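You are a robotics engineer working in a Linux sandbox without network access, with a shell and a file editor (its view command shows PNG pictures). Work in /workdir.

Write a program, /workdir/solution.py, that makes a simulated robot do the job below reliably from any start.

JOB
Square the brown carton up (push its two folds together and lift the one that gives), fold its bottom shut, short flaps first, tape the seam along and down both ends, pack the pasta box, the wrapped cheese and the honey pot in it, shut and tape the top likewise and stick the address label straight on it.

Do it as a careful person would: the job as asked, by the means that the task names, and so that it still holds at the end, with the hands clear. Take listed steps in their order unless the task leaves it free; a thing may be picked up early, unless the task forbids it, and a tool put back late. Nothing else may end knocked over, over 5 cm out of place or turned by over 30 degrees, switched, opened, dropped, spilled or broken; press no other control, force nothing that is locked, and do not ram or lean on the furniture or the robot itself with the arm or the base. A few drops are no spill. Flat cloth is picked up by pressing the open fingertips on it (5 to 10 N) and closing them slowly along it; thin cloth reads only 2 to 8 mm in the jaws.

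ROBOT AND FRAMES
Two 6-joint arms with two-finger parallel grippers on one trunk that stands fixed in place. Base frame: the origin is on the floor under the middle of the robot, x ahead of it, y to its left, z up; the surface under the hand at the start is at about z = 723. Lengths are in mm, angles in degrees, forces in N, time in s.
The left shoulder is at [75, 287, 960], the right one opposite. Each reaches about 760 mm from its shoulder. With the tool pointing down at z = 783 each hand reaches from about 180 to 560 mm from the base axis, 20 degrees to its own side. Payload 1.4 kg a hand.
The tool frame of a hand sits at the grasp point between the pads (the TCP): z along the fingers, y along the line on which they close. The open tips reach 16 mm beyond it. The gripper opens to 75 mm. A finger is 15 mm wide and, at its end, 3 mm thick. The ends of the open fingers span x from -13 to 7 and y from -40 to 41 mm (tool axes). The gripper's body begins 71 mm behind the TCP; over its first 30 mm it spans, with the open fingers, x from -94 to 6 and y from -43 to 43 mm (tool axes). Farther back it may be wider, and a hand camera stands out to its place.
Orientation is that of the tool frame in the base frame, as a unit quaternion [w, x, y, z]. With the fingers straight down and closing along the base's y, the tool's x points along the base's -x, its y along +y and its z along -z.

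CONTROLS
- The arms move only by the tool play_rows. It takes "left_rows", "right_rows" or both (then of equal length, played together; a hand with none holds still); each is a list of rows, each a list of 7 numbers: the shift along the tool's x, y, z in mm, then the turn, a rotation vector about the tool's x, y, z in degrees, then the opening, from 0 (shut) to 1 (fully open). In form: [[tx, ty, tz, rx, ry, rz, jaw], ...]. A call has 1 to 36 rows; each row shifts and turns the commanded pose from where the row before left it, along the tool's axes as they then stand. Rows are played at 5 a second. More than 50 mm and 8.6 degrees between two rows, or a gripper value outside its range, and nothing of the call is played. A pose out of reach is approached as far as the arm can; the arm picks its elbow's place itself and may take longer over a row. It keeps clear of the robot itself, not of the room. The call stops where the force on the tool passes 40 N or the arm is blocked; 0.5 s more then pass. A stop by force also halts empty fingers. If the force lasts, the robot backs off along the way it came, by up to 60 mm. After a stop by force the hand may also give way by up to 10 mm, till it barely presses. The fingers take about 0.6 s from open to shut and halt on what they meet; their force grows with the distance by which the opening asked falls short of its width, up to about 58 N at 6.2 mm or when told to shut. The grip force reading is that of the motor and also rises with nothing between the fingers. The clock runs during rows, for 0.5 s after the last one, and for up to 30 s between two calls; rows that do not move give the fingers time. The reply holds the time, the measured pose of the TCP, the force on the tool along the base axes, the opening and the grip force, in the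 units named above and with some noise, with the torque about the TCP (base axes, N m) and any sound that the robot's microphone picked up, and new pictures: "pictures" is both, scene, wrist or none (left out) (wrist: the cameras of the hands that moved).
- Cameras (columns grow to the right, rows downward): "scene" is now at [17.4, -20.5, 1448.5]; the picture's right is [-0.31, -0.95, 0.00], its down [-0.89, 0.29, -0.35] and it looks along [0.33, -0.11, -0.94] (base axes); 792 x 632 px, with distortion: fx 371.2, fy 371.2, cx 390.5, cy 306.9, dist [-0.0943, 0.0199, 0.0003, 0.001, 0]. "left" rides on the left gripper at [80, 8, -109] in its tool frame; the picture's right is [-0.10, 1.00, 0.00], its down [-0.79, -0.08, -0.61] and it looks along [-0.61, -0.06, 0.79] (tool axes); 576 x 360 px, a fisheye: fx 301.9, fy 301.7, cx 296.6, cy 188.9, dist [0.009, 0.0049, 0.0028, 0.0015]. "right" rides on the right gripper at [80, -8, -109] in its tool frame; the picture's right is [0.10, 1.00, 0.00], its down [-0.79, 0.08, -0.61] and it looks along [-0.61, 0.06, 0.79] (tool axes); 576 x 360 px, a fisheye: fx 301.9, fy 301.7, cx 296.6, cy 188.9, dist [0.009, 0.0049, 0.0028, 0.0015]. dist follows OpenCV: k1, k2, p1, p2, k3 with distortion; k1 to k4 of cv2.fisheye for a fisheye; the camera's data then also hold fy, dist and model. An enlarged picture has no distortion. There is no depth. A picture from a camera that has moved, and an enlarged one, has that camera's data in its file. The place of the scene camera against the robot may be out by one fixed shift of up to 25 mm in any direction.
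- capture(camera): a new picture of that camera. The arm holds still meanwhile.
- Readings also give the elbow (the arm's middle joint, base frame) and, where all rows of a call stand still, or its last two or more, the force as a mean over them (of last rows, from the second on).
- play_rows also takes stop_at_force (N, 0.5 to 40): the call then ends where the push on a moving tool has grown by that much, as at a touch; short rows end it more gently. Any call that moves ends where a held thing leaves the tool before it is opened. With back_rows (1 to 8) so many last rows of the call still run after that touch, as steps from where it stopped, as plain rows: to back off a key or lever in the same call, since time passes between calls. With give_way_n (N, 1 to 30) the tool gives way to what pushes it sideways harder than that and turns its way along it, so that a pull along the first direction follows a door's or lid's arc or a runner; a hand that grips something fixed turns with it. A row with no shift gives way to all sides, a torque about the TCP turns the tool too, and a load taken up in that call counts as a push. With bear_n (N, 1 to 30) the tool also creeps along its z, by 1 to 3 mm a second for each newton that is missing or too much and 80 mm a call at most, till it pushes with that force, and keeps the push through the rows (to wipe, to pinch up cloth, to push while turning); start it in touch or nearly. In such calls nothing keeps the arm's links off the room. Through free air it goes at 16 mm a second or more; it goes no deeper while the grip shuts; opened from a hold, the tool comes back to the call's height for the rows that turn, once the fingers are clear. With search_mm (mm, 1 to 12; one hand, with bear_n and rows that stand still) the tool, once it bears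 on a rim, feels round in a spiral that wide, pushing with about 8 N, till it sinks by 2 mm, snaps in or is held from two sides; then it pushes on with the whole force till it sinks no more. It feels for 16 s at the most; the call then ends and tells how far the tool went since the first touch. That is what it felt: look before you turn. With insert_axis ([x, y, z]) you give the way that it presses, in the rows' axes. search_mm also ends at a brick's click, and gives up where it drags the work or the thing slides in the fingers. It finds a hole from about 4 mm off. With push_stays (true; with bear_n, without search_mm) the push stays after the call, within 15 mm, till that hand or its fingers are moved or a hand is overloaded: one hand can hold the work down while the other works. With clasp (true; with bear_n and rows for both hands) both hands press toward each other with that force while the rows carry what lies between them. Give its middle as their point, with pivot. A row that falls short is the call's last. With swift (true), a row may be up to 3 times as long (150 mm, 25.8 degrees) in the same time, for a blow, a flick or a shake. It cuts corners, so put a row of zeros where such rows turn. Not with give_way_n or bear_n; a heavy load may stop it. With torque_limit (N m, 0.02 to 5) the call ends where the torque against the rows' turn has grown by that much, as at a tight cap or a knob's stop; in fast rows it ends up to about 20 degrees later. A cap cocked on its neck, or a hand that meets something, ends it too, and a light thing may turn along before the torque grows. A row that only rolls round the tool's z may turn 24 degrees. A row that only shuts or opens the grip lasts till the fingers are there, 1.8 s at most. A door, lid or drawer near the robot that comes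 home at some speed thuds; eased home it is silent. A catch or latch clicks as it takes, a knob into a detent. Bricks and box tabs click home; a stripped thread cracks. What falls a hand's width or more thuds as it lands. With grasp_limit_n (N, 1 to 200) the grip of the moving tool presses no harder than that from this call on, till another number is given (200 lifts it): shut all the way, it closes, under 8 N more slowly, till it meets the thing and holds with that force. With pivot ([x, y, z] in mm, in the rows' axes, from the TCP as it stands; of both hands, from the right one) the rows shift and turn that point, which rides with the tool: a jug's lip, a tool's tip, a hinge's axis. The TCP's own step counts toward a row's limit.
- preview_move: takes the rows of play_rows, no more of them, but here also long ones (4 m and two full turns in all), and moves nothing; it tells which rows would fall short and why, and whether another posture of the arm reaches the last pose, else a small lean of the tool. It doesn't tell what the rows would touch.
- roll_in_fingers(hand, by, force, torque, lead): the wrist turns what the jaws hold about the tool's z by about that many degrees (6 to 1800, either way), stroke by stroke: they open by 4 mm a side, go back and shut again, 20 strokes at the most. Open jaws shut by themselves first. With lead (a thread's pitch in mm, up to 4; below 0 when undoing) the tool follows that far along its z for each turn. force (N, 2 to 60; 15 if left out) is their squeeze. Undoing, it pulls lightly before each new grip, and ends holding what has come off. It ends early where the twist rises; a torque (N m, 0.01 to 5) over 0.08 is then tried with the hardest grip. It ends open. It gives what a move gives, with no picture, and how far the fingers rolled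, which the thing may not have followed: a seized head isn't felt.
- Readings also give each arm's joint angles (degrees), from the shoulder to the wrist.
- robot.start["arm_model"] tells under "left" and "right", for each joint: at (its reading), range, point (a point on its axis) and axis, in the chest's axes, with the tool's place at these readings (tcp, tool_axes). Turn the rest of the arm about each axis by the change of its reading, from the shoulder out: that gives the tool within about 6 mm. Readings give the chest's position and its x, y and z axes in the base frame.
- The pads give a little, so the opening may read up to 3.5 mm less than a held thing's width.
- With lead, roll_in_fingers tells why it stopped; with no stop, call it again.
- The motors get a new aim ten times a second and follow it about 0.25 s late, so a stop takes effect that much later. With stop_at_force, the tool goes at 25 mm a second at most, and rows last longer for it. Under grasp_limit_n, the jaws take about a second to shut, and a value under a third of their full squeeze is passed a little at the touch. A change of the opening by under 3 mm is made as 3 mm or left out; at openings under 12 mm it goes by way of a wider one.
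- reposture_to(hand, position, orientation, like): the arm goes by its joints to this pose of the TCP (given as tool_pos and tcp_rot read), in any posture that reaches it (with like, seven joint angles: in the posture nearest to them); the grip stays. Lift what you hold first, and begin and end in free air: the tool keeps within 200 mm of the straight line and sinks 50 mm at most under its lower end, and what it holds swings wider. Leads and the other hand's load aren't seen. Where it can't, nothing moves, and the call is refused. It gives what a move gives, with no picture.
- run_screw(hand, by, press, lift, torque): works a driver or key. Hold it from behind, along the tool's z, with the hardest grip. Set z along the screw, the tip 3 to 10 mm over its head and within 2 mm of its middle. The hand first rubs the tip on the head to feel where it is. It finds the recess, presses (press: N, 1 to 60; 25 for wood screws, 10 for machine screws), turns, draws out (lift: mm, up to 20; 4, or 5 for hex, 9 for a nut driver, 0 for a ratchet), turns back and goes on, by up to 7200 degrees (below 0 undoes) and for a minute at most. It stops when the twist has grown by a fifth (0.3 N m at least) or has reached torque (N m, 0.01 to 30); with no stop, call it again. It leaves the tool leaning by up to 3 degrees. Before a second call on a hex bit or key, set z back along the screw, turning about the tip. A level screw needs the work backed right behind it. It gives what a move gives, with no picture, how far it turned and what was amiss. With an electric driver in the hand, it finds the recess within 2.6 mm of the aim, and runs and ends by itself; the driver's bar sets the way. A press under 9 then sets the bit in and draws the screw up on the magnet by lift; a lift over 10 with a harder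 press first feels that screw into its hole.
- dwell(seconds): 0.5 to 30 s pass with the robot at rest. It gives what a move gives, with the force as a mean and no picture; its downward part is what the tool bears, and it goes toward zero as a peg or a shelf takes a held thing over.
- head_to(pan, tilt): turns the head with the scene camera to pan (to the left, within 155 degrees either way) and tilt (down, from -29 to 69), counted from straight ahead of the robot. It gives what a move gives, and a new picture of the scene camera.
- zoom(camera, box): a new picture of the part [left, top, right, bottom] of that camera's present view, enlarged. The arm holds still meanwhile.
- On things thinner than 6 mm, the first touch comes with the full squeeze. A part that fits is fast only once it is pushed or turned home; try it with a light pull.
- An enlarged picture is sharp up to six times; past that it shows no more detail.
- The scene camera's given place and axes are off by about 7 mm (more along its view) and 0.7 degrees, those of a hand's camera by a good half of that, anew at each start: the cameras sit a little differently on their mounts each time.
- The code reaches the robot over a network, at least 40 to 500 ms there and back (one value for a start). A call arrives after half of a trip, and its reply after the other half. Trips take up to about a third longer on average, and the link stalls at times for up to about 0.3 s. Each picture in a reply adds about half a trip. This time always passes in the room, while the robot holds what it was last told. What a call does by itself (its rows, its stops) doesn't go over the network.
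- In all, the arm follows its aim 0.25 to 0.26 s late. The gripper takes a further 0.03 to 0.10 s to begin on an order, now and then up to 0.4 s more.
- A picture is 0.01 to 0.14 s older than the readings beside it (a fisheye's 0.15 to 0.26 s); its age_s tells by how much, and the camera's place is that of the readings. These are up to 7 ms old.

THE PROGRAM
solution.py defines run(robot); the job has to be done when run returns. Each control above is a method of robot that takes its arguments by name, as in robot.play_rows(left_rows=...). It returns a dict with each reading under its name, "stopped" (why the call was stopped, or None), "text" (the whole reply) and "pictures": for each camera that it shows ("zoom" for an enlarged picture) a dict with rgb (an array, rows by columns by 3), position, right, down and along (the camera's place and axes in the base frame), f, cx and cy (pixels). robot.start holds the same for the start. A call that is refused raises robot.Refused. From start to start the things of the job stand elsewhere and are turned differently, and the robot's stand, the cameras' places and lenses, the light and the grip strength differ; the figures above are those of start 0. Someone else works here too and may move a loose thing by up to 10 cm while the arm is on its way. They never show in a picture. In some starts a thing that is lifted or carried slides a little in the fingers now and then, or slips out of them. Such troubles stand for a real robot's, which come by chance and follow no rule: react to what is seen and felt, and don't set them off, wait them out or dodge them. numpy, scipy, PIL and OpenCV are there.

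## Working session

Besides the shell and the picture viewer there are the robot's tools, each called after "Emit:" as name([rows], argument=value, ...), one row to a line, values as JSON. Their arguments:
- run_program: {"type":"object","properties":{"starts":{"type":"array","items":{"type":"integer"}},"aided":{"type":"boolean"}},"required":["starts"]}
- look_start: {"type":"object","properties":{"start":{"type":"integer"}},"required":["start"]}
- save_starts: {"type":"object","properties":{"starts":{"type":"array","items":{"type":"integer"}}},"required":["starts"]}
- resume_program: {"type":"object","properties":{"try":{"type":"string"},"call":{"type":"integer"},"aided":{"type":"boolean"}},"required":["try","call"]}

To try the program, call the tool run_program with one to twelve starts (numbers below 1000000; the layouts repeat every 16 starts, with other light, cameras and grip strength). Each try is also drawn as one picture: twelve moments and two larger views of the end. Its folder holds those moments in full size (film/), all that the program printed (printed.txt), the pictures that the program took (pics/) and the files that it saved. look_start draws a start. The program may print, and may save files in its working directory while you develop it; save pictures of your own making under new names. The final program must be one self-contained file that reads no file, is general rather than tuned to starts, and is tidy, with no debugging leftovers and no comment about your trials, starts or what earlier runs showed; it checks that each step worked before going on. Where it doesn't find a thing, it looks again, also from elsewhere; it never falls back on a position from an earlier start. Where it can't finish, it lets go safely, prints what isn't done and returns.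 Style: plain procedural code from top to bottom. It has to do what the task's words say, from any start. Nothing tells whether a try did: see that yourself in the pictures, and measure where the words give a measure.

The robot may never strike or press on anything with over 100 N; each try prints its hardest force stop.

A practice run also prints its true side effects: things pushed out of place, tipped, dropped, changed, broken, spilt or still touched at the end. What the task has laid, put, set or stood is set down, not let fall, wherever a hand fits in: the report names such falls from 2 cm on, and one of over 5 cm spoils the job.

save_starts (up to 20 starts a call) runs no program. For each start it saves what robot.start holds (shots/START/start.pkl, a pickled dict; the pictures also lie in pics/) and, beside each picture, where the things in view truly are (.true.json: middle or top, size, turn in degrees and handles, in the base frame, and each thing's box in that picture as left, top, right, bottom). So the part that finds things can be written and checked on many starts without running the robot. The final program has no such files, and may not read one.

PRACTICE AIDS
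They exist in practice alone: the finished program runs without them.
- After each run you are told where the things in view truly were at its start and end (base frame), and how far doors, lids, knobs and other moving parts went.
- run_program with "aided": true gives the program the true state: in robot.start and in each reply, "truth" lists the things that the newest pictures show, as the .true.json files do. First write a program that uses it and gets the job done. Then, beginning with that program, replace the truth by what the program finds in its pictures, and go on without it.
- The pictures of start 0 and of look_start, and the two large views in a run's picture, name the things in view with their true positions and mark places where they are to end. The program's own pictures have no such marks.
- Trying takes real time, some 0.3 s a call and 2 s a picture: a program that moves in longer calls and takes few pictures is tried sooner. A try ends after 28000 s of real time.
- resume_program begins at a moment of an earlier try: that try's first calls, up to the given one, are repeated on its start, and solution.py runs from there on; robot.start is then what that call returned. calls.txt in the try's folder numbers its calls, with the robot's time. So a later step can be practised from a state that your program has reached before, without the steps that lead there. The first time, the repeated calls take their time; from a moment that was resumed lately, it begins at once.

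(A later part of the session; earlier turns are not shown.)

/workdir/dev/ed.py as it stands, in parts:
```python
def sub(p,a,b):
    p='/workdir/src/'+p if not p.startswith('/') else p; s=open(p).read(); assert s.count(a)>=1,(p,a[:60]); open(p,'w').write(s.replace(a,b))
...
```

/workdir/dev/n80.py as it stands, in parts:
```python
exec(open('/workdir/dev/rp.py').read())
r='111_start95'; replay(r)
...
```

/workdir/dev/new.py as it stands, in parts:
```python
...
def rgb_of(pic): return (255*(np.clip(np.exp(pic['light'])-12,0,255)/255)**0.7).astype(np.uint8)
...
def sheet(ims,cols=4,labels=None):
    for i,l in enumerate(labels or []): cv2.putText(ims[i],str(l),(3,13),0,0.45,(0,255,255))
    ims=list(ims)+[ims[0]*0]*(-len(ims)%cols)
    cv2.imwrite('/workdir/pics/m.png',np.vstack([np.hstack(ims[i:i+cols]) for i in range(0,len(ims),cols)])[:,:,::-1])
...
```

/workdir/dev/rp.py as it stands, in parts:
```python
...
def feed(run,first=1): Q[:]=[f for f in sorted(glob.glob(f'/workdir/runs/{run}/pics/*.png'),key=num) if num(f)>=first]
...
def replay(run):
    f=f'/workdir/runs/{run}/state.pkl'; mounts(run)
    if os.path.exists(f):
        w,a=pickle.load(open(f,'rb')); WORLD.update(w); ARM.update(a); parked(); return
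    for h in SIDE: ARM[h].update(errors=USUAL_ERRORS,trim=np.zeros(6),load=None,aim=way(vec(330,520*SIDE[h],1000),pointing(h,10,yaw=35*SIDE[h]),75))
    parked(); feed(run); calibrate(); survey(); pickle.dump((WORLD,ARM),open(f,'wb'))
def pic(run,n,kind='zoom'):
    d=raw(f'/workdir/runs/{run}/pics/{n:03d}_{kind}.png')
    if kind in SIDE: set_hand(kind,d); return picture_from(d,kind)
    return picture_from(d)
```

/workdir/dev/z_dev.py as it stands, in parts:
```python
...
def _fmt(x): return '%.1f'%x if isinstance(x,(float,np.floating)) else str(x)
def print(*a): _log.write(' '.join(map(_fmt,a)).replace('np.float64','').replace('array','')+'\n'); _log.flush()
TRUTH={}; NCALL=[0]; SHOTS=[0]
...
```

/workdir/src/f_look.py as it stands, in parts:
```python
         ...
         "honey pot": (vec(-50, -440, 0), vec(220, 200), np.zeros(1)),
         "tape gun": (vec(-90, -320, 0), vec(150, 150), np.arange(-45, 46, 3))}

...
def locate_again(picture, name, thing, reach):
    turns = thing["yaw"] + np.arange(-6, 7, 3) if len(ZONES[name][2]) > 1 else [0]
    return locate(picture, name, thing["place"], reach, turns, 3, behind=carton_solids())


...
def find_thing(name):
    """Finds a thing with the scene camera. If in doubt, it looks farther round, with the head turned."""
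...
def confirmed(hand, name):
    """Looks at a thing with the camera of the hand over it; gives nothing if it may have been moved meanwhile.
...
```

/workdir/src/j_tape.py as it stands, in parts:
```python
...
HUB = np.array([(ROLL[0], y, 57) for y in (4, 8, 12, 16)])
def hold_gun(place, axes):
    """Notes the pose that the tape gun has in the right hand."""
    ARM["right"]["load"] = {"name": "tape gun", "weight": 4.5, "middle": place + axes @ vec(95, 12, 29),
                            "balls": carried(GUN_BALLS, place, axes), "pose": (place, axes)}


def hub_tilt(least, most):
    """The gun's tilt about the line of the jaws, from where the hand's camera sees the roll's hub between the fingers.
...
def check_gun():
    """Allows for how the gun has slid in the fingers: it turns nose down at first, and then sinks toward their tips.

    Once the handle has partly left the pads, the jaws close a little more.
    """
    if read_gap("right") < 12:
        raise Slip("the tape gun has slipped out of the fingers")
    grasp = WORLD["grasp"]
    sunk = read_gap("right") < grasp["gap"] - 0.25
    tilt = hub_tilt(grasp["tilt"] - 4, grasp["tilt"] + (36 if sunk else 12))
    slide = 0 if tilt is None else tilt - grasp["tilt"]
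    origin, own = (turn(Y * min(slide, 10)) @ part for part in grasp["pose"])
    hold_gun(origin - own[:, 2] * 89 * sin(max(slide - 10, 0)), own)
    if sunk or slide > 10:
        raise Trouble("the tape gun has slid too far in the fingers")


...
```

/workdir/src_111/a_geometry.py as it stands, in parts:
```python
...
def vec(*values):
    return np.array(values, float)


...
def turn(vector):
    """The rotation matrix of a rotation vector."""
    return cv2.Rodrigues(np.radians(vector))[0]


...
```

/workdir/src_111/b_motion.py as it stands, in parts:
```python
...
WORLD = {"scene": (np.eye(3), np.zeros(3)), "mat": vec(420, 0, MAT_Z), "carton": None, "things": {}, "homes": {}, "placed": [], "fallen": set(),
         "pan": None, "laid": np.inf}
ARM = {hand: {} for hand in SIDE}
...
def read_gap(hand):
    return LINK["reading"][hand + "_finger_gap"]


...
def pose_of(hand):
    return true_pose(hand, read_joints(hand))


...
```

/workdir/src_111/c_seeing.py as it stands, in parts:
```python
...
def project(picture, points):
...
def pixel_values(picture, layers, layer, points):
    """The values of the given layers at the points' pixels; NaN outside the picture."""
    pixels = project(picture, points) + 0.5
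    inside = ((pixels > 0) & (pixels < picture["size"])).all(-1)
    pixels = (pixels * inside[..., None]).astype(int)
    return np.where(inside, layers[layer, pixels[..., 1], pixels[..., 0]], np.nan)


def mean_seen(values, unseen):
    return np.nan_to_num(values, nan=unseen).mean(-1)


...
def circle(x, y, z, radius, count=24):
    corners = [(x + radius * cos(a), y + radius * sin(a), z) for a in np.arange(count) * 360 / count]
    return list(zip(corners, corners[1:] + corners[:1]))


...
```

View /workdir/pics/m.png

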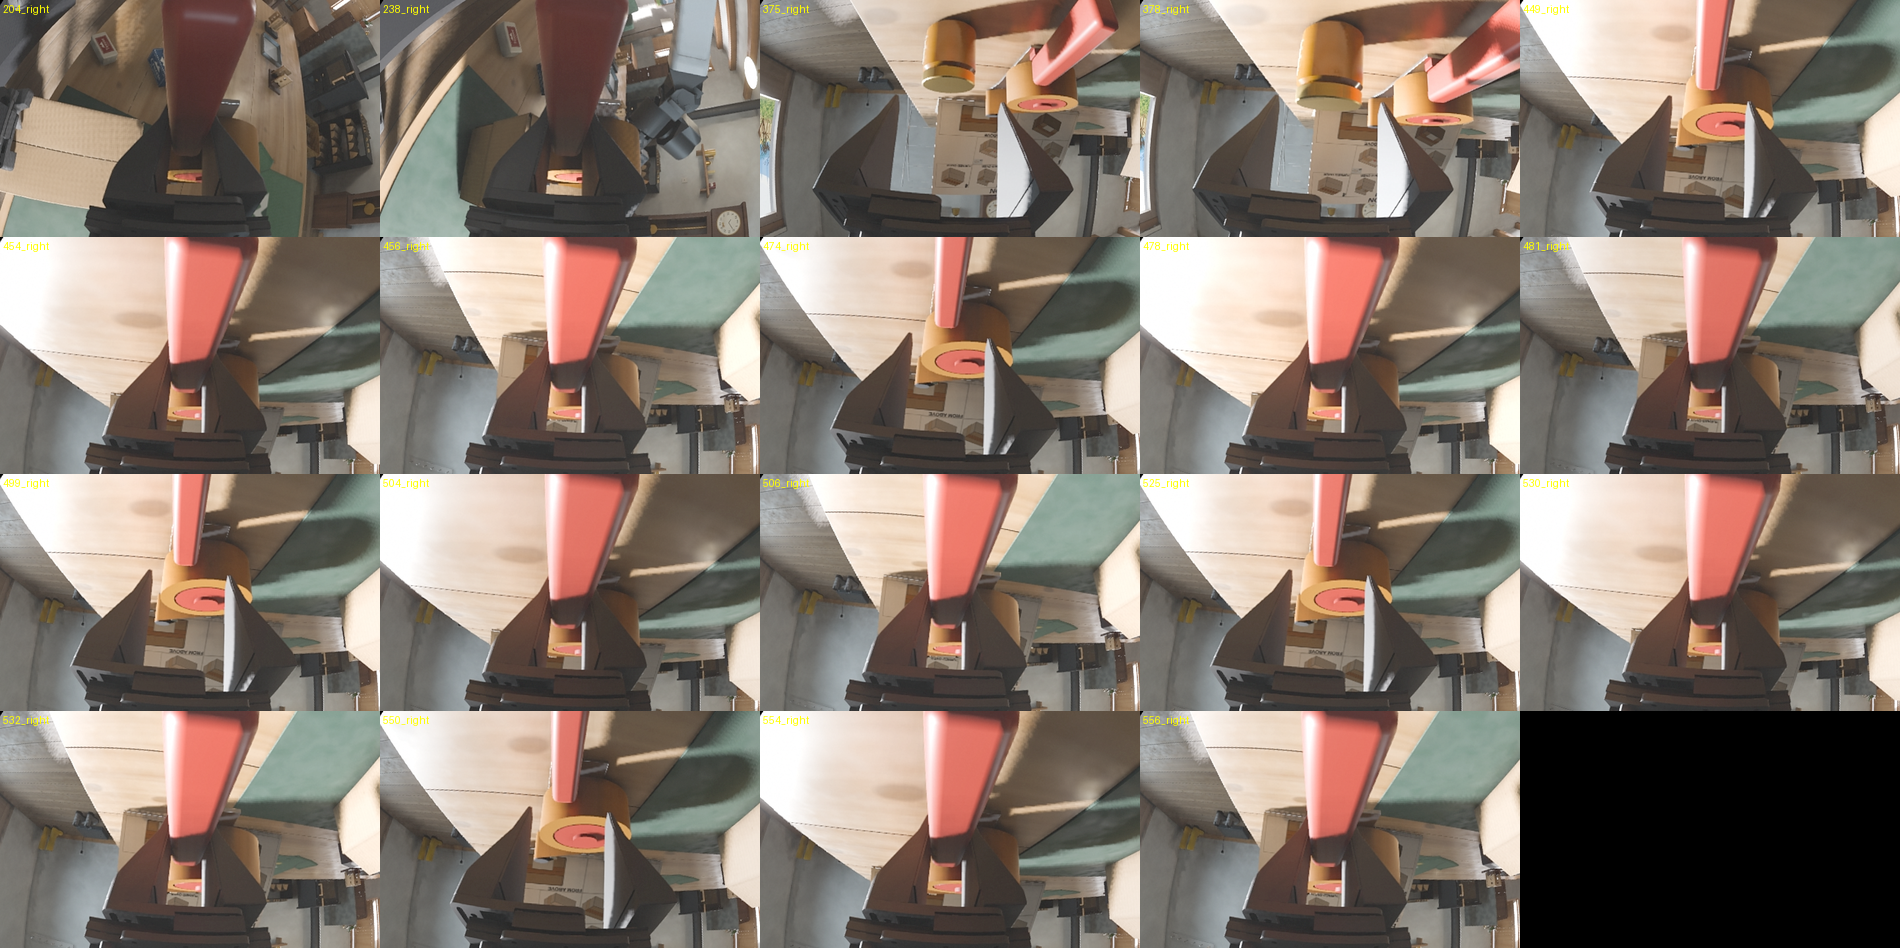

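```bash
cd /workdir && cat > dev/n85.py <<'E'
exec(open('/workdir/dev/rp.py').read())
r='111_start90'; replay(r)
def profile(picture):
    (place, axes), (origin, own) = pose_of("right"), WORLD["grasp"]["pose"]
    tilts = np.arange(-12, 30, 0.25)
    points = np.array([place + (origin + HUB @ own.T) @ (axes @ turn(Y * tilt)).T for tilt in tilts])
    red, light = (np.convolve(mean_seen(pixel_values(picture, (picture["light"] @ colour)[None], 0, points), 0), np.hanning(13) / 6, "same") for colour in (vec(1, -2, 1), np.ones(3) / 3))
    band = (red - np.maximum(np.roll(red, 13), np.roll(red, -13)) + 0.3 * np.minimum(light - np.roll(light, -22), 0.6))
    return tilts,points,band
ims=[]
for a,b,z in ((191,193,183),(454,456,446),(478,481,472)):
    gun=locate_again(pic(r,z),'tape gun',WORLD['things']['tape gun'],25); print(gun['place'],gun['yaw'])
    p=pic(r,a,'right'); place,axes=pose_of('right'); hold_gun(axes.T @ (gun["place"] - place), axes.T @ gun["axes"]); WORLD['grasp']={'pose':ARM['right']['load']['pose']}
    for n in (a,b):
        p=pic(r,n,'right'); t,P,band=profile(p); print(n,[(t[i],round(band[i],2)) for i in range(20,len(t)-30) if band[i]>band[i-1] and band[i]>=band[i+1] and band[i]>0])
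        im=cv2.resize(rgb_of(p)[120:330,220:380],None,fx=3,fy=3,interpolation=cv2.INTER_CUBIC)
        for i in range(0,len(t),20):
            for u,v in (project(p,P[i])-(220,120))*3+1: cv2.circle(im,(int(u),int(v)),1,(0,255,255),-1)
            cv2.putText(im,str(t[i]),(int(u)+60,int(v)),0,0.4,(0,255,255))
        ims.append(im)
sheet(ims,3)
E
python3 dev/n85.py | sed 's/np.float64//g'
```

```text
[ 352.3 -355.1  720. ] 4.057918622080058
191 [((0.75), (0.5)), ((9.0), (0.02)), ((16.5), (0.17))]
193 [((0.75), (0.48)), ((9.0), (0.04)), ((16.5), (0.15))]
[ 350.9 -354.   720. ] 4.447324406471064
454 [((0.75), (0.49)), ((9.0), (0.01)), ((16.75), (0.22))]
456 [((1.0), (0.53)), ((9.25), (0.04)), ((17.0), (0.2))]
[ 352.7 -354.6  720. ] 4.119962620665974
478 [((1.0), (0.51)), ((9.0), (0.02)), ((16.75), (0.22))]
481 [((1.25), (0.55)), ((9.25), (0.04)), ((17.0), (0.22))]
```

View /workdir/pics/m.png

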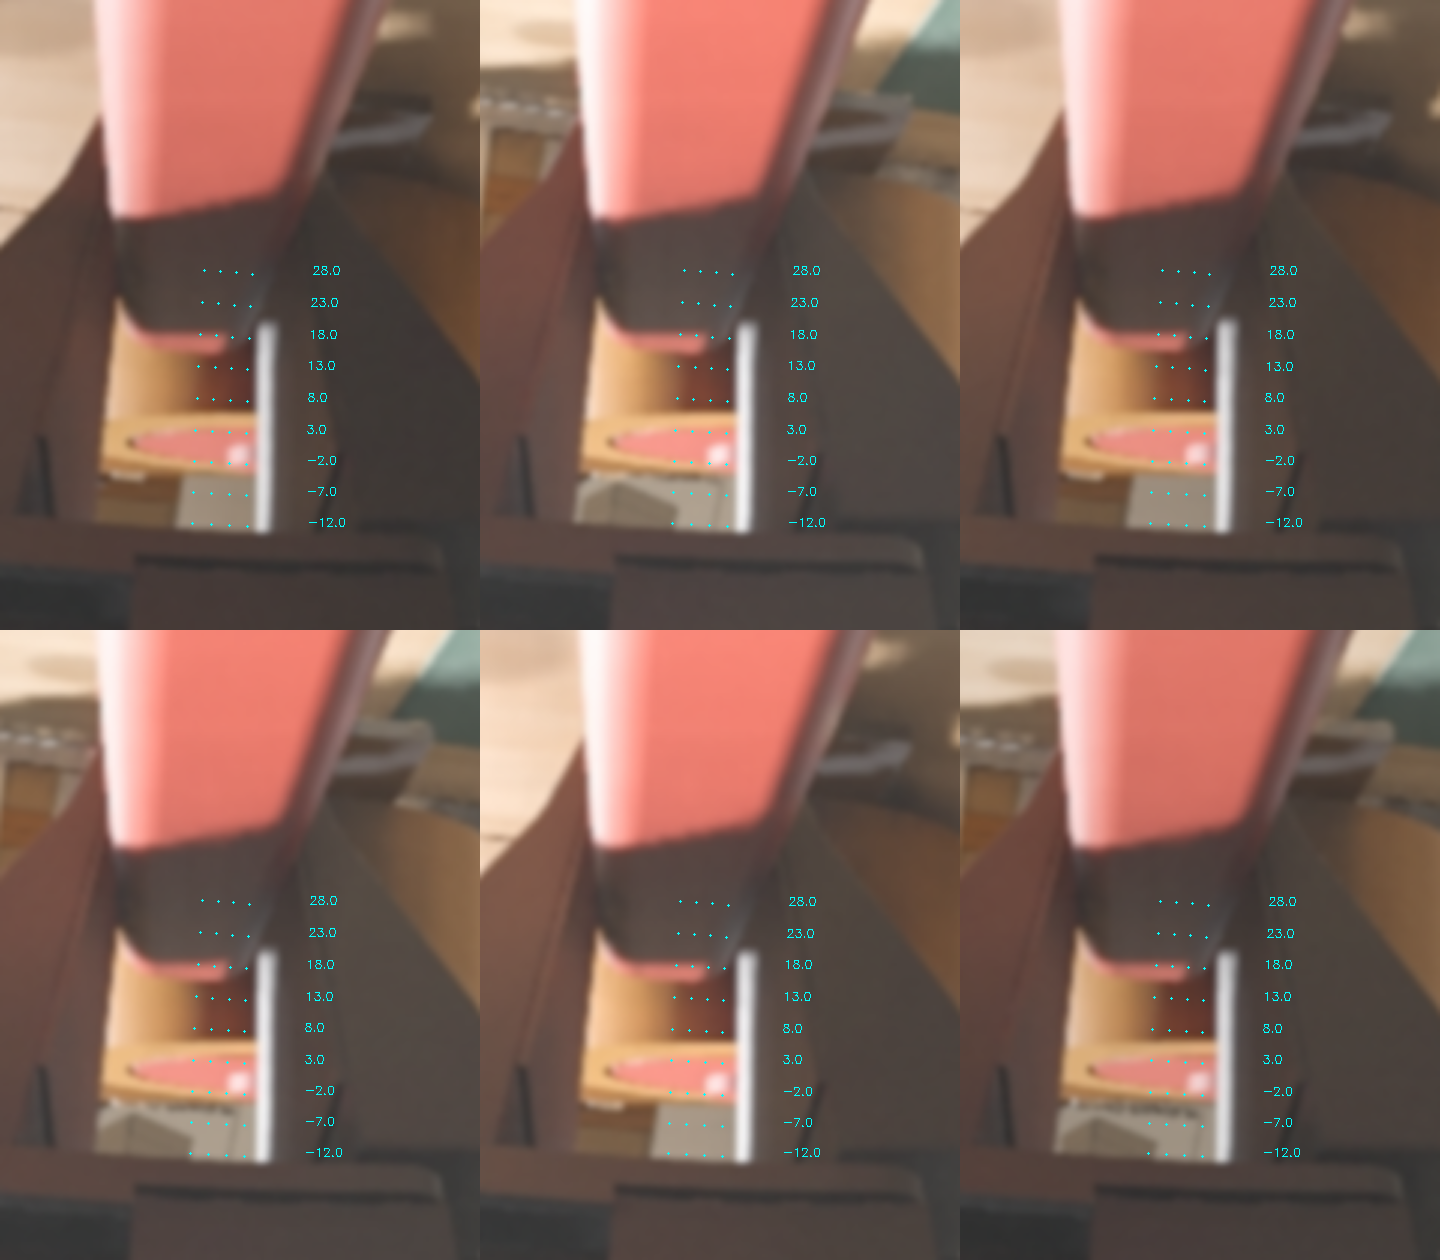

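```bash
cd /workdir && for f in runs/10[12479]_*/log.txt; do echo -n "$(dirname $f | cut -c6-) "; grep inhand $f | awk '{printf "%s/%s ", $2, $4}'; echo; done | cut -c1-190 | awk 'NF>1' | head -60
```

```text
101_start10 1.8/21.8 2.0/21.8 2.3/21.8 1.0/21.8 1.5/21.8 1.5/21.8 1.8/21.8 1.8/21.8 
101_start4 2.5/21.9 2.3/21.9 2.8/21.9 1.8/21.9 2.8/21.9 2.8/21.9 2.8/21.9 1.8/21.9 
101_start6 2.8/21.6 2.8/21.6 1.5/21.6 1.8/21.6 
101_start7 3.0/21.8 3.3/21.8 2.5/21.8 1.8/21.8 
101_start8 2.3/21.8 1.3/21.8 2.5/21.8 2.5/21.8 2.5/21.8 1.0/21.8 2.3/21.8 1.8/21.8 
102_start12 1.0/21.8 0.8/21.8 2.5/21.8 2.3/21.8 0.8/21.8 9.5/21.3 7.3/21.3 -9.0/21.3 
102_start13 2.5/21.9 2.3/21.9 1.5/21.9 1.3/21.9 
102_start14 2.5/21.8 2.5/21.8 2.8/21.8 2.3/21.8 2.3/21.8 2.3/21.8 2.0/21.8 1.8/21.8 
102_start15 2.3/21.8 2.5/21.8 6.5/21.8 7.0/21.8 2.0/21.8 2.3/21.8 2.5/21.8 2.0/21.8 
102_start17 2.5/21.8 1.3/21.8 2.3/21.8 2.5/21.8 2.3/21.8 2.3/21.8 3.3/21.8 3.3/21.8 
102_start2 2.0/21.8 2.3/21.8 7.0/21.8 6.8/21.8 2.3/21.8 1.3/21.8 5.5/21.8 5.0/21.8 
102_start23 3.3/21.7 3.8/21.7 3.3/21.7 3.3/21.7 2.8/21.7 3.0/21.7 2.8/21.7 1.5/21.7 
102_start27 2.5/21.8 1.8/21.8 1.8/21.8 9.3/21.8 2.8/21.8 2.3/21.8 9.8/21.8 2.5/21.8 2.0/21.8 9.8/21.8 2.8/21.8 2.0/21.8 10.0/21.8 3.0/21.8 2.3/21.8 9.5/21.8 3.0/21.8 2.3/21.8 9.8/21.8 2.5/21
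102_start3 2.8/21.8 2.8/21.8 6.3/21.8 6.0/21.8 3.3/21.8 3.3/21.8 2.8/21.8 1.5/21.8 
102_start5 2.0/21.8 2.0/21.8 1.0/21.8 0.8/21.8 2.0/21.8 2.0/21.8 1.5/21.8 1.8/21.8 1.8/21.8 2.0/21.8 2.0/21.8 
102_start9 2.0/21.8 1.8/21.8 4.0/21.8 3.5/21.8 1.5/21.8 2.3/21.8 0.8/21.8 3.3/21.8 
104_start32 1.0/21.8 -6.0/21.4 36.0/21.4 0.8/21.8 1.0/21.8 2.0/21.8 1.8/21.8 1.0/21.8 0.5/21.8 0.5/21.8 1.5/21.8 1.8/21.8 0.8/21.8 1.0/21.8 2.3/21.8 2.3/21.8 0.8/21.8 1.0/21.8 4.3/21.8 4.0/2
104_start34 2.0/21.8 1.8/21.8 2.5/21.8 2.0/21.8 2.0/21.8 2.0/21.8 4.5/21.8 5.0/21.8 
104_start36 2.0/21.8 3.5/21.8 2.5/21.8 2.8/21.8 2.8/21.8 3.3/21.8 2.3/21.8 2.3/21.8 
104_start38 1.5/21.7 1.5/21.7 2.3/21.7 2.3/21.7 
104_start39 1.8/21.8 2.0/21.8 2.5/21.8 3.0/21.8 2.0/21.8 2.0/21.8 3.0/21.8 2.3/21.8 
104_start40 1.0/21.8 1.3/21.8 2.0/21.8 2.0/21.8 1.0/21.8 0.8/21.8 1.8/21.8 1.0/21.8 
104_start42 1.5/22.0 2.5/22.0 2.8/22.0 2.5/22.0 1.8/22.0 2.3/22.0 2.8/22.0 2.8/22.0 
104_start43 1.0/21.8 1.0/21.8 1.5/21.8 1.8/21.8 1.0/21.8 0.8/21.8 1.0/21.8 0.5/21.8 1.0/21.8 1.3/21.8 2.0/21.8 1.8/21.9 
104_start44 0.5/22.0 27.5/21.2 0.8/22.0 0.3/22.0 1.5/22.0 1.5/22.0 0.5/22.0 1.0/22.0 2.0/22.0 2.0/22.0 
104_start45 1.5/21.8 1.5/21.8 1.8/21.8 1.8/21.8 1.3/21.8 1.3/21.8 2.0/21.8 1.5/21.8 
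104_start47 2.8/21.8 2.5/21.8 2.5/21.8 2.0/21.8 1.8/21.8 2.5/21.8 4.8/21.8 4.8/21.8 
104_start49 18.8/21.7 2.5/21.7 2.0/21.7 2.5/21.7 1.0/21.7 -1.2/21.7 19.3/21.7 2.8/21.7 2.8/21.7 2.3/21.7 0.3/21.7 -2.2/21.7 19.8/21.7 2.8/21.7 3.0/21.7 1.8/21.7 -0.2/21.7 -2.5/21.7 1.8/21.7 
107_start50 1.3/21.8 1.3/21.8 2.0/21.8 1.8/21.8 1.3/21.8 1.5/21.8 5.0/21.8 5.3/21.8 
107_start51 3.5/21.9 4.0/21.9 2.8/21.9 2.5/21.9 3.8/21.9 4.3/21.9 3.3/21.9 2.5/21.9 3.3/21.9 3.8/21.9 2.5/21.9 2.8/21.9 3.5/21.9 4.3/21.9 3.0/21.9 2.8/21.9 3.0/21.9 3.5/21.9 2.5/21.9 2.3/21.
107_start52 1.5/21.8 2.0/21.8 2.0/21.8 2.3/21.8 2.0/21.8 2.0/21.8 2.0/21.8 1.8/21.8 
107_start53 1.0/21.8 0.8/21.8 1.8/21.8 1.8/21.8 0.5/21.8 1.8/21.8 1.3/21.8 0.8/21.8 
107_start54 1.8/21.8 1.8/21.8 3.0/21.8 3.3/21.8 2.3/21.8 2.3/21.8 3.0/21.8 2.3/21.8 
107_start55 3.0/21.9 3.3/21.9 2.8/21.9 1.8/21.9 3.5/21.9 3.5/21.9 2.5/21.9 2.0/21.9 
107_start56 0.8/21.8 1.0/21.8 1.8/21.8 1.3/21.8 0.5/21.8 0.8/21.8 1.3/21.8 1.0/21.8 
107_start57 2.8/21.9 2.8/21.9 2.8/21.9 2.0/21.9 2.3/21.9 2.0/21.9 2.5/21.9 2.3/21.9 2.0/21.9 2.8/21.9 2.5/21.9 
107_start61 0.8/21.8 0.8/21.8 1.8/21.8 1.8/21.8 0.8/21.8 0.8/21.8 1.5/21.8 1.8/21.8 
107_start62 1.5/21.8 2.0/21.8 2.0/21.8 1.3/21.8 1.3/21.8 2.0/21.8 1.5/21.8 1.0/21.8 
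107_start63 2.0/21.8 1.8/21.8 2.3/21.8 1.0/21.8 1.8/21.8 2.0/21.8 2.5/21.8 1.0/21.8 
109_start64 4.3/21.6 4.8/21.6 2.0/21.6 2.3/21.6 4.0/21.6 3.8/21.6 1.5/21.6 2.3/21.6 
109_start65 2.5/21.8 2.5/21.8 1.8/21.8 2.3/21.8 2.5/21.8 2.5/21.8 2.5/21.8 2.0/21.8 
109_start66 1.5/21.8 2.5/21.8 2.5/21.8 2.0/21.8 3.0/21.8 3.0/21.8 2.5/21.8 3.5/21.8 
109_start67 2.8/21.8 3.8/21.8 5.8/21.8 5.8/21.8 2.5/21.8 3.8/21.8 3.0/21.8 3.0/21.8 
109_start68 1.0/21.8 1.0/21.8 1.5/21.8 1.5/21.8 0.8/21.8 1.0/21.8 1.5/21.8 1.5/21.8 
109_start69 2.0/21.8 2.3/21.8 2.5/21.8 2.3/21.8 1.8/21.8 2.0/21.8 2.3/21.8 2.0/21.8 
109_start72 1.5/21.8 2.0/21.8 1.8/21.8 1.8/21.8 
109_start73 1.8/21.8 2.0/21.8 2.3/21.8 2.3/21.8 1.8/21.8 2.0/21.8 5.8/21.8 5.8/21.8 
109_start74 1.0/21.8 1.0/21.8 1.0/21.8 0.3/21.8 0.8/21.8 0.8/21.8 1.5/21.8 0.5/21.8 
109_start75 1.0/21.9 1.3/21.9 2.0/21.9 2.3/21.9 1.0/21.9 0.8/21.9 2.0/21.9 2.0/21.9 
109_start76 1.3/21.7 1.0/21.7 1.3/21.7 0.8/21.7 0.3/21.7 0.3/21.7 9.5/21.7 10.0/21.7 
109_start77 1.5/21.8 1.5/21.8 2.0/21.8 1.5/21.8 0.5/21.8 1.0/21.8 1.0/21.8 0.5/21.8 
```

```bash
cd /workdir && cat > dev/n85.py <<'E'
exec(open('/workdir/dev/rp.py').read())
r='111_start90'; replay(r)
for first,a in ((182,191),(445,454),(471,478),(496,504)):
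    feed(r,first); WORLD['pan']=0; WORLD['carton']=None; gun=find_thing('tape gun'); gun=confirmed('right','tape gun'); print(gun['place'],gun['yaw'])
    pic(r,a,'right'); place,axes=pose_of('right'); hold_gun(axes.T @ (gun["place"] - place), axes.T @ gun["axes"]); WORLD['grasp']={'pose':ARM['right']['load']['pose']}
    t=hub_tilt(-2,7); print(t,hub_tilt(t-4,t+12),WORLD['grasp']['pose'][0])
E
python3 dev/n85.py; grep -n capture runs/111_start90/calls.txt | tail -16 | head -7; sed -n 372,392p runs/111_start90/calls.txt | tr '\n' ';'; cat dev/mk.py
```

```text
[ 352.3 -355.4  720. ] 4.059819922692942
0.75 0.75 [47.9  0.5  1.8]
[ 350.9 -354.3  720. ] 4.460113970671968
1.0 1.0 [47.7 -0.4  2. ]
[ 353. -355.  720.] 4.14301775215919
1.0 1.25 [47.8 -1.   1.6]
[ 351.9 -355.   720. ] 3.991039414913002
1.0 1.5 [49.1 -0.5  1.9]
334:334 842.7 s capture
401:401 1031.8 s capture
406:406 1039.1 s capture
408:408 1043.6 s capture
426:426 1076.3 s capture
430:430 1082.3 s capture
432:432 1086.8 s capture
372 953.6 s play_rows;373 955.2 s play_rows;374 956.8 s play_rows;375 958.1 s play_rows;376 966.7 s dwell;377 968.3 s play_rows;378 969.9 s play_rows;379 971.5 s play_rows;380 972.9 s play_rows;381 974.2 s play_rows;382 976.9 s play_rows;383 979.7 s play_rows;384 979.8 s zoom;385 982.1 s play_rows;386 983.5 s play_rows;387 985.1 s play_rows;388 986.7 s play_rows;389 988.3 s play_rows;390 989.6 s play_rows;391 991.0 s play_rows;392 1009.6 s dwell;#!/usr/bin/env python3
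"mk.py [final] [last=step] [from=try:mark] [plan=a,b] [with=file]: builds solution.py"
import sys,glob,pickle,base64,re
o=dict(a.split('=') if '=' in a else (a,1) for a in sys.argv[1:])
src=''.join(open(f).read().rstrip('\n')+'\n\n\n' for f in sorted(glob.glob('/workdir/src/[a-y]_*.py'))).rstrip('\n')+'\n'
if 'final' in o: out=re.sub(r'(?m)^ *#D .*\n','',src)
else:
    out=src.replace('#D ','')+open('/workdir/dev/z_dev.py').read()
    for w in filter(None,o.get('with','').split(',')): out+=open('/workdir/dev/%s.py'%w).read()
    st='None'
    if 'from' in o:
        st=''
        for one in o['from'].split(','):
            t,m=one.split(':'); f=glob.glob(f'/workdir/runs/{t}/mark_{m}.pkl')[0]; raw=open(f,'rb').read(); print(f.split('/')[3],'call',pickle.loads(raw)['n'])
            st+=f'pickle.loads(__import__("base64").b64decode({base64.b64encode(raw)!r})),'
    out+=f"\nSTATES={st}\nLAST={o.get('last')!r}\nPLAN={o['plan'].split(',') if 'plan' in o else None!r}\nKEEP_HEAD={'head' in o}\n"
compile(out,'solution.py','exec'); open('/workdir/solution.py','w').write(out)
```

```bash
cd /workdir && python3 - <<'E'
exec(open('dev/ed.py').read())
sub('j_tape.py','''    sunk = read_gap("right") < grasp["gap"] - 0.25
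    tilt = hub_tilt(grasp["tilt"] - 4, grasp["tilt"] + (36 if sunk else 12))
''','''    narrower = read_gap("right") < grasp["gap"] - 0.25
    tilt = hub_tilt(grasp["tilt"] - 4, grasp["tilt"] + (36 if narrower else 12))
''')
sub('j_tape.py','''    if sunk or slide > 10:''','''    if slide > 10 or narrower and (tilt is None or abs(slide) > 3):''')
E
cat src/l_pack.py
```

```text
# ---------------------------------------------------------------- packing

FLOOR = 10 - HEIGHT / 2 - BOARD / 2
# For each of the goods: its hand, its size, its weight, how hard and how far below its top it is gripped,
# the hand's pitches, its place in the carton (along and across), and the roll that keeps the hand off the wall there.
GOODS = {"pasta box": {"hand": "left", "size": vec(110, 52, 60), "weight": 2.0, "grip": 14, "depth": 8, "pitches": (12, 18, 6, 0), "slot": (24, -34), "roll": 12},
         "wrapped cheese": {"hand": "left", "size": vec(100, 50, 40), "weight": 1.5, "grip": 6, "depth": 7, "pitches": (10, 5, 0, -5), "slot": (-2, 20), "roll": 0},
         "honey pot": {"hand": "right", "size": vec(52, 52, 63), "weight": 1.5, "grip": 15, "depth": 16, "pitches": (46, 40), "slot": (86, 22), "roll": 0}}


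def spread_flaps():
    """Bends the long flaps outward, out of the hands' way."""
    def finger(hand, side, angle):
        axes = pointing(hand, 15, np.interp(angle, (-60, 0), (14, 8)), 0, yaw_of(carton))
        return flap_way(carton, side, angle, 62, axes, np.interp(angle, (-30, 0), (4, 0)), sense=-1)

    sides = {"left": LEFT, "right": RIGHT}
    for _ in range(3):
        carton = WORLD["carton"]
        for hand, side in sides.items():
            travel(hand, shifted(finger(hand, side, 17), 50 * Z), rest=0)
        check_place()
        settle(*SIDE, within=3)
        move({hand: [finger(hand, side, angle) for angle in (17, 0, -15, -30, -45, -58)] for hand, side in sides.items()}, mm=12)
        #D tell('spread', off('left'), off('right'))
        wait(10)
        move({hand: [shifted(finger(hand, side, angle), up * Z, push=0 * Z) for angle, up in ((-40, 0), (-10, 5), (-10, 60))]
              for hand, side in sides.items()}, mm=15)
        if look_at_carton({**carton, "upper": vec(0, 0, -30, -30)}, flaps=(4, 4, 15, 15))["upper"][2:].max() < -20:
            return
    raise Trouble("the long flaps do not stay apart")


def grasp_way(name, thing, yaw, pitch, roll):
    goods = GOODS[name]
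    return way(thing["place"] + Z * (goods["size"][2] - goods["depth"]), pointing(goods["hand"], pitch, roll, 0, yaw), JAW_SPAN, TCP)


def best_grasp(name, thing):
    """The heading, pitch and roll that give the hand most room at a thing."""
    hand, (length, width, _) = GOODS[name]["hand"], GOODS[name]["size"]
    yaws = thing["yaw"] + vec(-180, 0, 180) if length > width else np.arange(-105, 46, 15)
    solids = surroundings(but=name) + carton_solids()
    choices = [(yaw, pitch, roll) for roll in (0, 8, -8, 16, -16, 24, -24) for pitch in GOODS[name]["pitches"] for yaw in sorted(yaws, key=abs)]
    return choose(choices, lambda c: ease(hand, [drawn_back(grasp_way(name, thing, *c), *back) for back in ((0, 0), (65, 15))], solids) - abs(c[2]) / 8, 5)


def nudge_clear(name, thing, worth):
    """Pushes a thing along the table, if that gives the hand more room at it; tells whether it did."""
    hand, size = GOODS[name]["hand"], GOODS[name]["size"]
    solids = surroundings(but=name) + carton_solids()

    def ways(face, distance, spin, pitch):
        ahead, back = turn(Z * (thing["yaw"] + 90 * face)) @ X, size[face % 2] / 2
        axes = pointing(hand, pitch, yaw=wrapped(heading(ahead) + spin))
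        return [way(thing["place"] + ahead * (along - back) + Z * up, axes, 0)
                for along, up in ((-28, 100), (-28, 16), (distance - 8, 16), (distance - 28, 24), (distance - 28, 100))]

    def gain(push):
        shift = turn(Z * (thing["yaw"] + 90 * push[0])) @ X * push[1]
        points = placed(name, thing["place"] + shift, thing["axes"])[0]
        if gap_to_solids(np.column_stack([points, np.zeros(len(points))]), solids) < 5 or points[:, 0].min() < WORLD["mat"][0] - 180:
            return -np.inf
        return min(best_grasp(name, {**thing, "place": thing["place"] + shift})[1], 2 + stance_for(push)[1]) - worth

    def stance_for(push):
        return choose(list(itertools.product((90, -90, 0, 180), (0, 15, -15))), lambda stance: ease(hand, ways(*push, *stance), solids), 4)

    push, value = choose([(face, distance) for distance in (35, 60, 90) for face in range(4)], gain, 5 - worth)
    #D print('  nudge', push, value)
    if value < 3:
        return False
    path = ways(*push, *stance_for(push)[0])
    travel(hand, path[0], rest=1.2)
    if confirmed(hand, name):
        settle(hand, within=2)
        move({hand: path[1:]}, mm=9)
    return True


def pick_up(name):
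    """Takes one of the goods from the table; tells whether it is in the hand."""
    goods, thing = GOODS[name], find_thing(name)
    hand, (length, width, height) = goods["hand"], goods["size"]
    (yaw, pitch, roll), worth = best_grasp(name, thing)
    #D print('  grasp', name, yaw, pitch, roll, worth)
    if worth < 2 and nudge_clear(name, thing, worth):
        return False
    if worth < -4:
        raise Trouble(f"the fingers find no room at the {name}")
    over = drawn_back(grasp_way(name, thing, yaw, pitch, roll), 65, 15)
    travel(hand, over, rest=1.2)
    thing = confirmed(hand, name)
    if not thing:
        return False
    grasp = grasp_way(name, thing, yaw, pitch, roll)
    move({hand: [drawn_back(grasp, 25, 12)]}, mm=12, rest=0.4)
    settle(hand, within=1.5)
    if not confirmed(hand, name):
        move({hand: [over]}, mm=12)
        return False
    move({hand: [grasp]}, mm=8, rest=0.4)
    #D print('  down', off(hand))
    if lag(hand)[2] < 6 and norm(lag(hand)) < 11:
        settle(hand, within=2)
        move({hand: [aim(hand, jaw=0)]}, grasp_limit_n=goods["grip"], rest=1.2)
    #D tell('grip', read_gap(hand), off(hand), LINK['reading'][hand + '_finger_force'])
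    if abs(read_gap(hand) - width + 1) > 5 + abs(roll) / 3:
        move({hand: [aim(hand, jaw=JAW_SPAN)]}, rest=0.8)
        move({hand: [over]}, mm=12)
        return False
    own = pointing(hand, pitch).T
    foot = own @ (turn(-Z * yaw) @ (thing["place"] - where(hand, TCP)) * (1, 0, 1))
    balls = np.array([(x, 0, z, 27) for x in np.linspace(-1, 1, 4) * (length / 2 - 22) for z in (22, height - 22)])
    ARM[hand]["load"] = {"name": name, "weight": goods["weight"], "middle": foot + own @ Z * height / 2, "balls": carried(balls, foot, own),
                         "pose": (foot, own), "up": Z @ own.T}
    WORLD["homes"][name] = {**WORLD["things"].pop(name), "axes": turn(Z * yaw)}
    lifts = [[aim(hand, aside + up * Z) for up in (8, 45, 80)] for aside in (0 * X, -15 * X, 15 * X, -15 * Y, 15 * Y)]
    move({hand: [aim(hand, 8 * Z)] + choose(lifts, lambda lift: ease(hand, lift, surroundings()), 3)[0]}, mm=10, rest=0.4)
    #D held(name, 'lifted')
    return True


def slot_way(name, up=0, back=0):
    """The hand with one of the goods over its place on the carton's floor. The thing may tilt a little for the hand's sake."""
    goods, carton = GOODS[name], WORLD["carton"]
    foot, own = ARM[goods["hand"]]["load"]["pose"]
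    pitch, aloft = np.clip(goods["pitches"][0] - np.degrees(np.arcsin(own[2, 0])), -8, 8), np.interp(up, (70, 185), (0, 14))
    tilt = turn(-X * SIDE[goods["hand"]] * (goods["roll"] + aloft)) @ turn(-Y * (pitch + aloft / 2))
    place = vec(*goods["slot"], FLOOR) + vec(-back, 0, up + np.abs(tilt[2, :2]) @ goods["size"][:2] / 2)
    return way(carton["middle"] + carton["axes"] @ place, carton["axes"] @ tilt @ own.T, 0, foot)


def put_in(name):
    hand, back = GOODS[name]["hand"], max(GOODS[name]["slot"][0] - 60, 0)
    travel(hand, slot_way(name, 185, back))
    track_carton(WORLD["carton"])
    #D held(name, 'aloft')
    path = [slot_way(name, 185, back), slot_way(name, 100, back), slot_way(name, 70)]
    move({hand: path[1:]}, mm=14, rest=0.4)
    settle(hand, within=1.5)
    #D held(name, 'over')
    move({hand: [slot_way(name, 12)]}, mm=9, rest=0.4)
    #D held(name, 'near')
    if norm(lag(hand)) < 6:
        settle(hand, within=2.5)
    move({hand: [slot_way(name, -1)]}, mm=4, rest=0.4)
    ARM[hand]["load"], jaw = None, GOODS[name]["size"][1] + 9
    move({hand: [aim(hand)]}, rest=0.2)
    #D tell('low', off(hand), force(hand), read_gap(hand), in_carton(name))
    move({hand: [aim(hand, jaw=jaw)]}, rest=0.8)
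    move({hand: [{**point, "jaw": jaw} for point in path[::-1]]}, mm=14)


def seen_inside(name):
    """One of the goods as it lies in the carton, or nothing if it isn't seen near its place there."""
    carton = look_at_carton(flaps=(4, 4, 6, 6))
    slot = carton["middle"] + carton["axes"] @ vec(*GOODS[name]["slot"], FLOOR)
    yaws = yaw_of(carton) + np.arange(-18, 19, 6) if len(ZONES[name][2]) > 1 else [0]
    thing = locate(scene_picture(slot + 50 * Z, 140), name, slot, 36, yaws, 4, slot[2], boards(carton).values())
    #D print('  inside', name, (thing['place'] - carton['middle']) @ carton['axes'], thing['yaw'] - yaw_of(carton), '%.2f %.2f' % (thing['share'], thing['colour']), thing['count'], in_carton(name)); shot('in', slot, 170)
    return thing if likeness(thing) > 0.5 else None


def push_to_wall(pasta):
    """Slides the pasta box against the right wall, which leaves room for the fingers beside it."""
    carton = WORLD["carton"]
    along, across, _ = (pasta["place"] - carton["middle"]) @ carton["axes"]

    def finger(across, up, newtons=0):
        place = carton["middle"] + carton["axes"] @ vec(np.clip(along, 12, 32), across, FLOOR + up)
        return way(place, pointing("left", 12, 14, 0, yaw_of(carton)), 0, vec(-1, -3, 16), -newtons * carton["axes"][:, 1])

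    travel("left", finger(across + 44, 190))
    move({"left": [finger(across + 44, 18)]}, mm=16, rest=0.4)
    move({"left": [finger(-27, 18, 2)]}, mm=6, rest=0.4)
    #D tell('pushed', off('left'), in_carton('pasta box'))
    move({"left": [finger(-8, 25), finger(0, 190)]}, mm=16)


def pack_one(name):
    thing = seen_inside(name) if name in WORLD["fallen"] else None
    for _ in range(6):
        if not thing and pick_up(name):
            put_in(name)
            thing = seen_inside(name)
        if thing:
            return thing
    raise Trouble(f"the {name} does not get into the carton")


def pack():
    if WORLD["carton"]["upper"][2:].max() > -20:
        spread_flaps()
    for name in GOODS:
        if name not in WORLD["placed"]:
            thing = pack_one(name)
            WORLD["placed"].append(name)
            if name == "pasta box":
                push_to_wall(thing)
```

View /workdir/runs/111_start80/film.png

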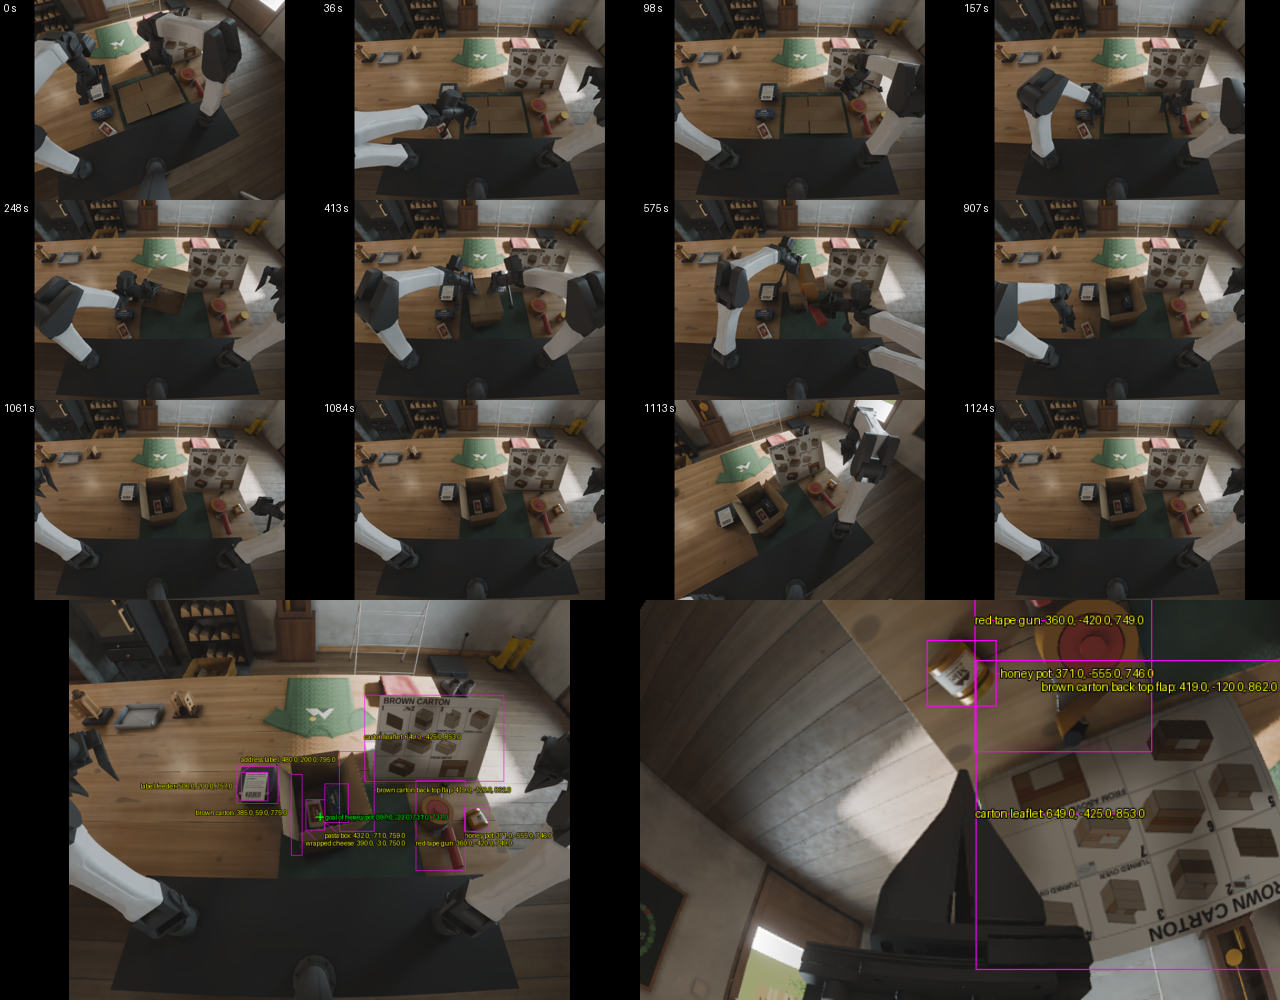

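```bash
cd /workdir && grep -l "held thing left\|lost its hold\|slipped out" runs/*/log.txt runs/*/printed.txt 2>/dev/null | while read f; do echo "== $f"; grep -h "held thing left\|lost its hold\|slipped out\|FAILED\|^END" $f | cut -c1-170 | head -8; done | tail -120
```

```text
== runs/078_start9/log.txt
  TEXT 105 stopped in row 17 (left hand): the held thing left the tool; the commanded pose is now the measured one
FAILED stand_up 105 stopped in row 17 (left hand): the held thing left the tool; the commanded pose is now the measured one
== runs/094_start9/log.txt
  TEXT 113 stopped in row 6 (left hand): the held thing left the tool; the commanded pose is now the measured one
FAILED fold_bottom 127 a pose was out of reach
== runs/098_start9/log.txt
  TEXT 114 stopped in row 5 (left hand): the held thing left the tool; the commanded pose is now the measured one
END
== runs/101_start6/log.txt
  TEXT 325 stopped in row 11 (left hand): the held thing left the tool; the commanded pose is now the measured one
FAILED turn_over 328 the carton is not as it should be
== runs/101_start7/log.txt
  TEXT 323 stopped in row 5 (left hand): the held thing left the tool; the commanded pose is now the measured one
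FAILED turn_over 324 the left hand has lost its hold
== runs/102_start12/log.txt
  TEXT 578 stopped in row 4 (right hand): the held thing left the tool; the commanded pose is now the measured one
RETRY tape_seam 579 the right hand has lost its hold
Trouble while tape_top: the right hand has lost its hold.
FAILED tape_top 631
== runs/102_start27/log.txt
  TEXT 717 stopped in row 14 (right hand): the held thing left the tool; the commanded pose is now the measured one
RETRY tape_seam 718 the right hand has lost its hold
Trouble while tape_bottom: the right hand has lost its hold.
FAILED tape_bottom 1453
== runs/104_start32/log.txt
  TEXT 758 stopped in row 6 (left hand): the held thing left the tool; the commanded pose is now the measured one
RETRY pack 759 the left hand has lost its hold
Trouble while pack: the left hand has lost its hold.
  TEXT 924 stopped in row 7 (right hand): the held thing left the tool; the commanded pose is now the measured one
RETRY tape_seam 925 the right hand has lost its hold
Trouble while tape_top: the right hand has lost its hold.
END
== runs/104_start38/log.txt
  TEXT 274 heard: thud | stopped in row 8 (right hand): the held thing left the tool; the commanded pose is now the measured one
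RETRY tape_seam 275 the right hand has lost its hold
Trouble while tape_bottom: the right hand has lost its hold.
FAILED tape_bottom 341
== runs/109_start67/log.txt
  TEXT 478 heard: thud | stopped in row 14 (right hand): the held thing left the tool; the commanded pose is now the measured one
RETRY pack 479 the right hand has lost its hold
Trouble while pack: the right hand has lost its hold.
END
== runs/111_start80/printed.txt
Trouble while packing it: the left hand has lost its hold.
Trouble while packing it: the right hand has lost its hold.
```

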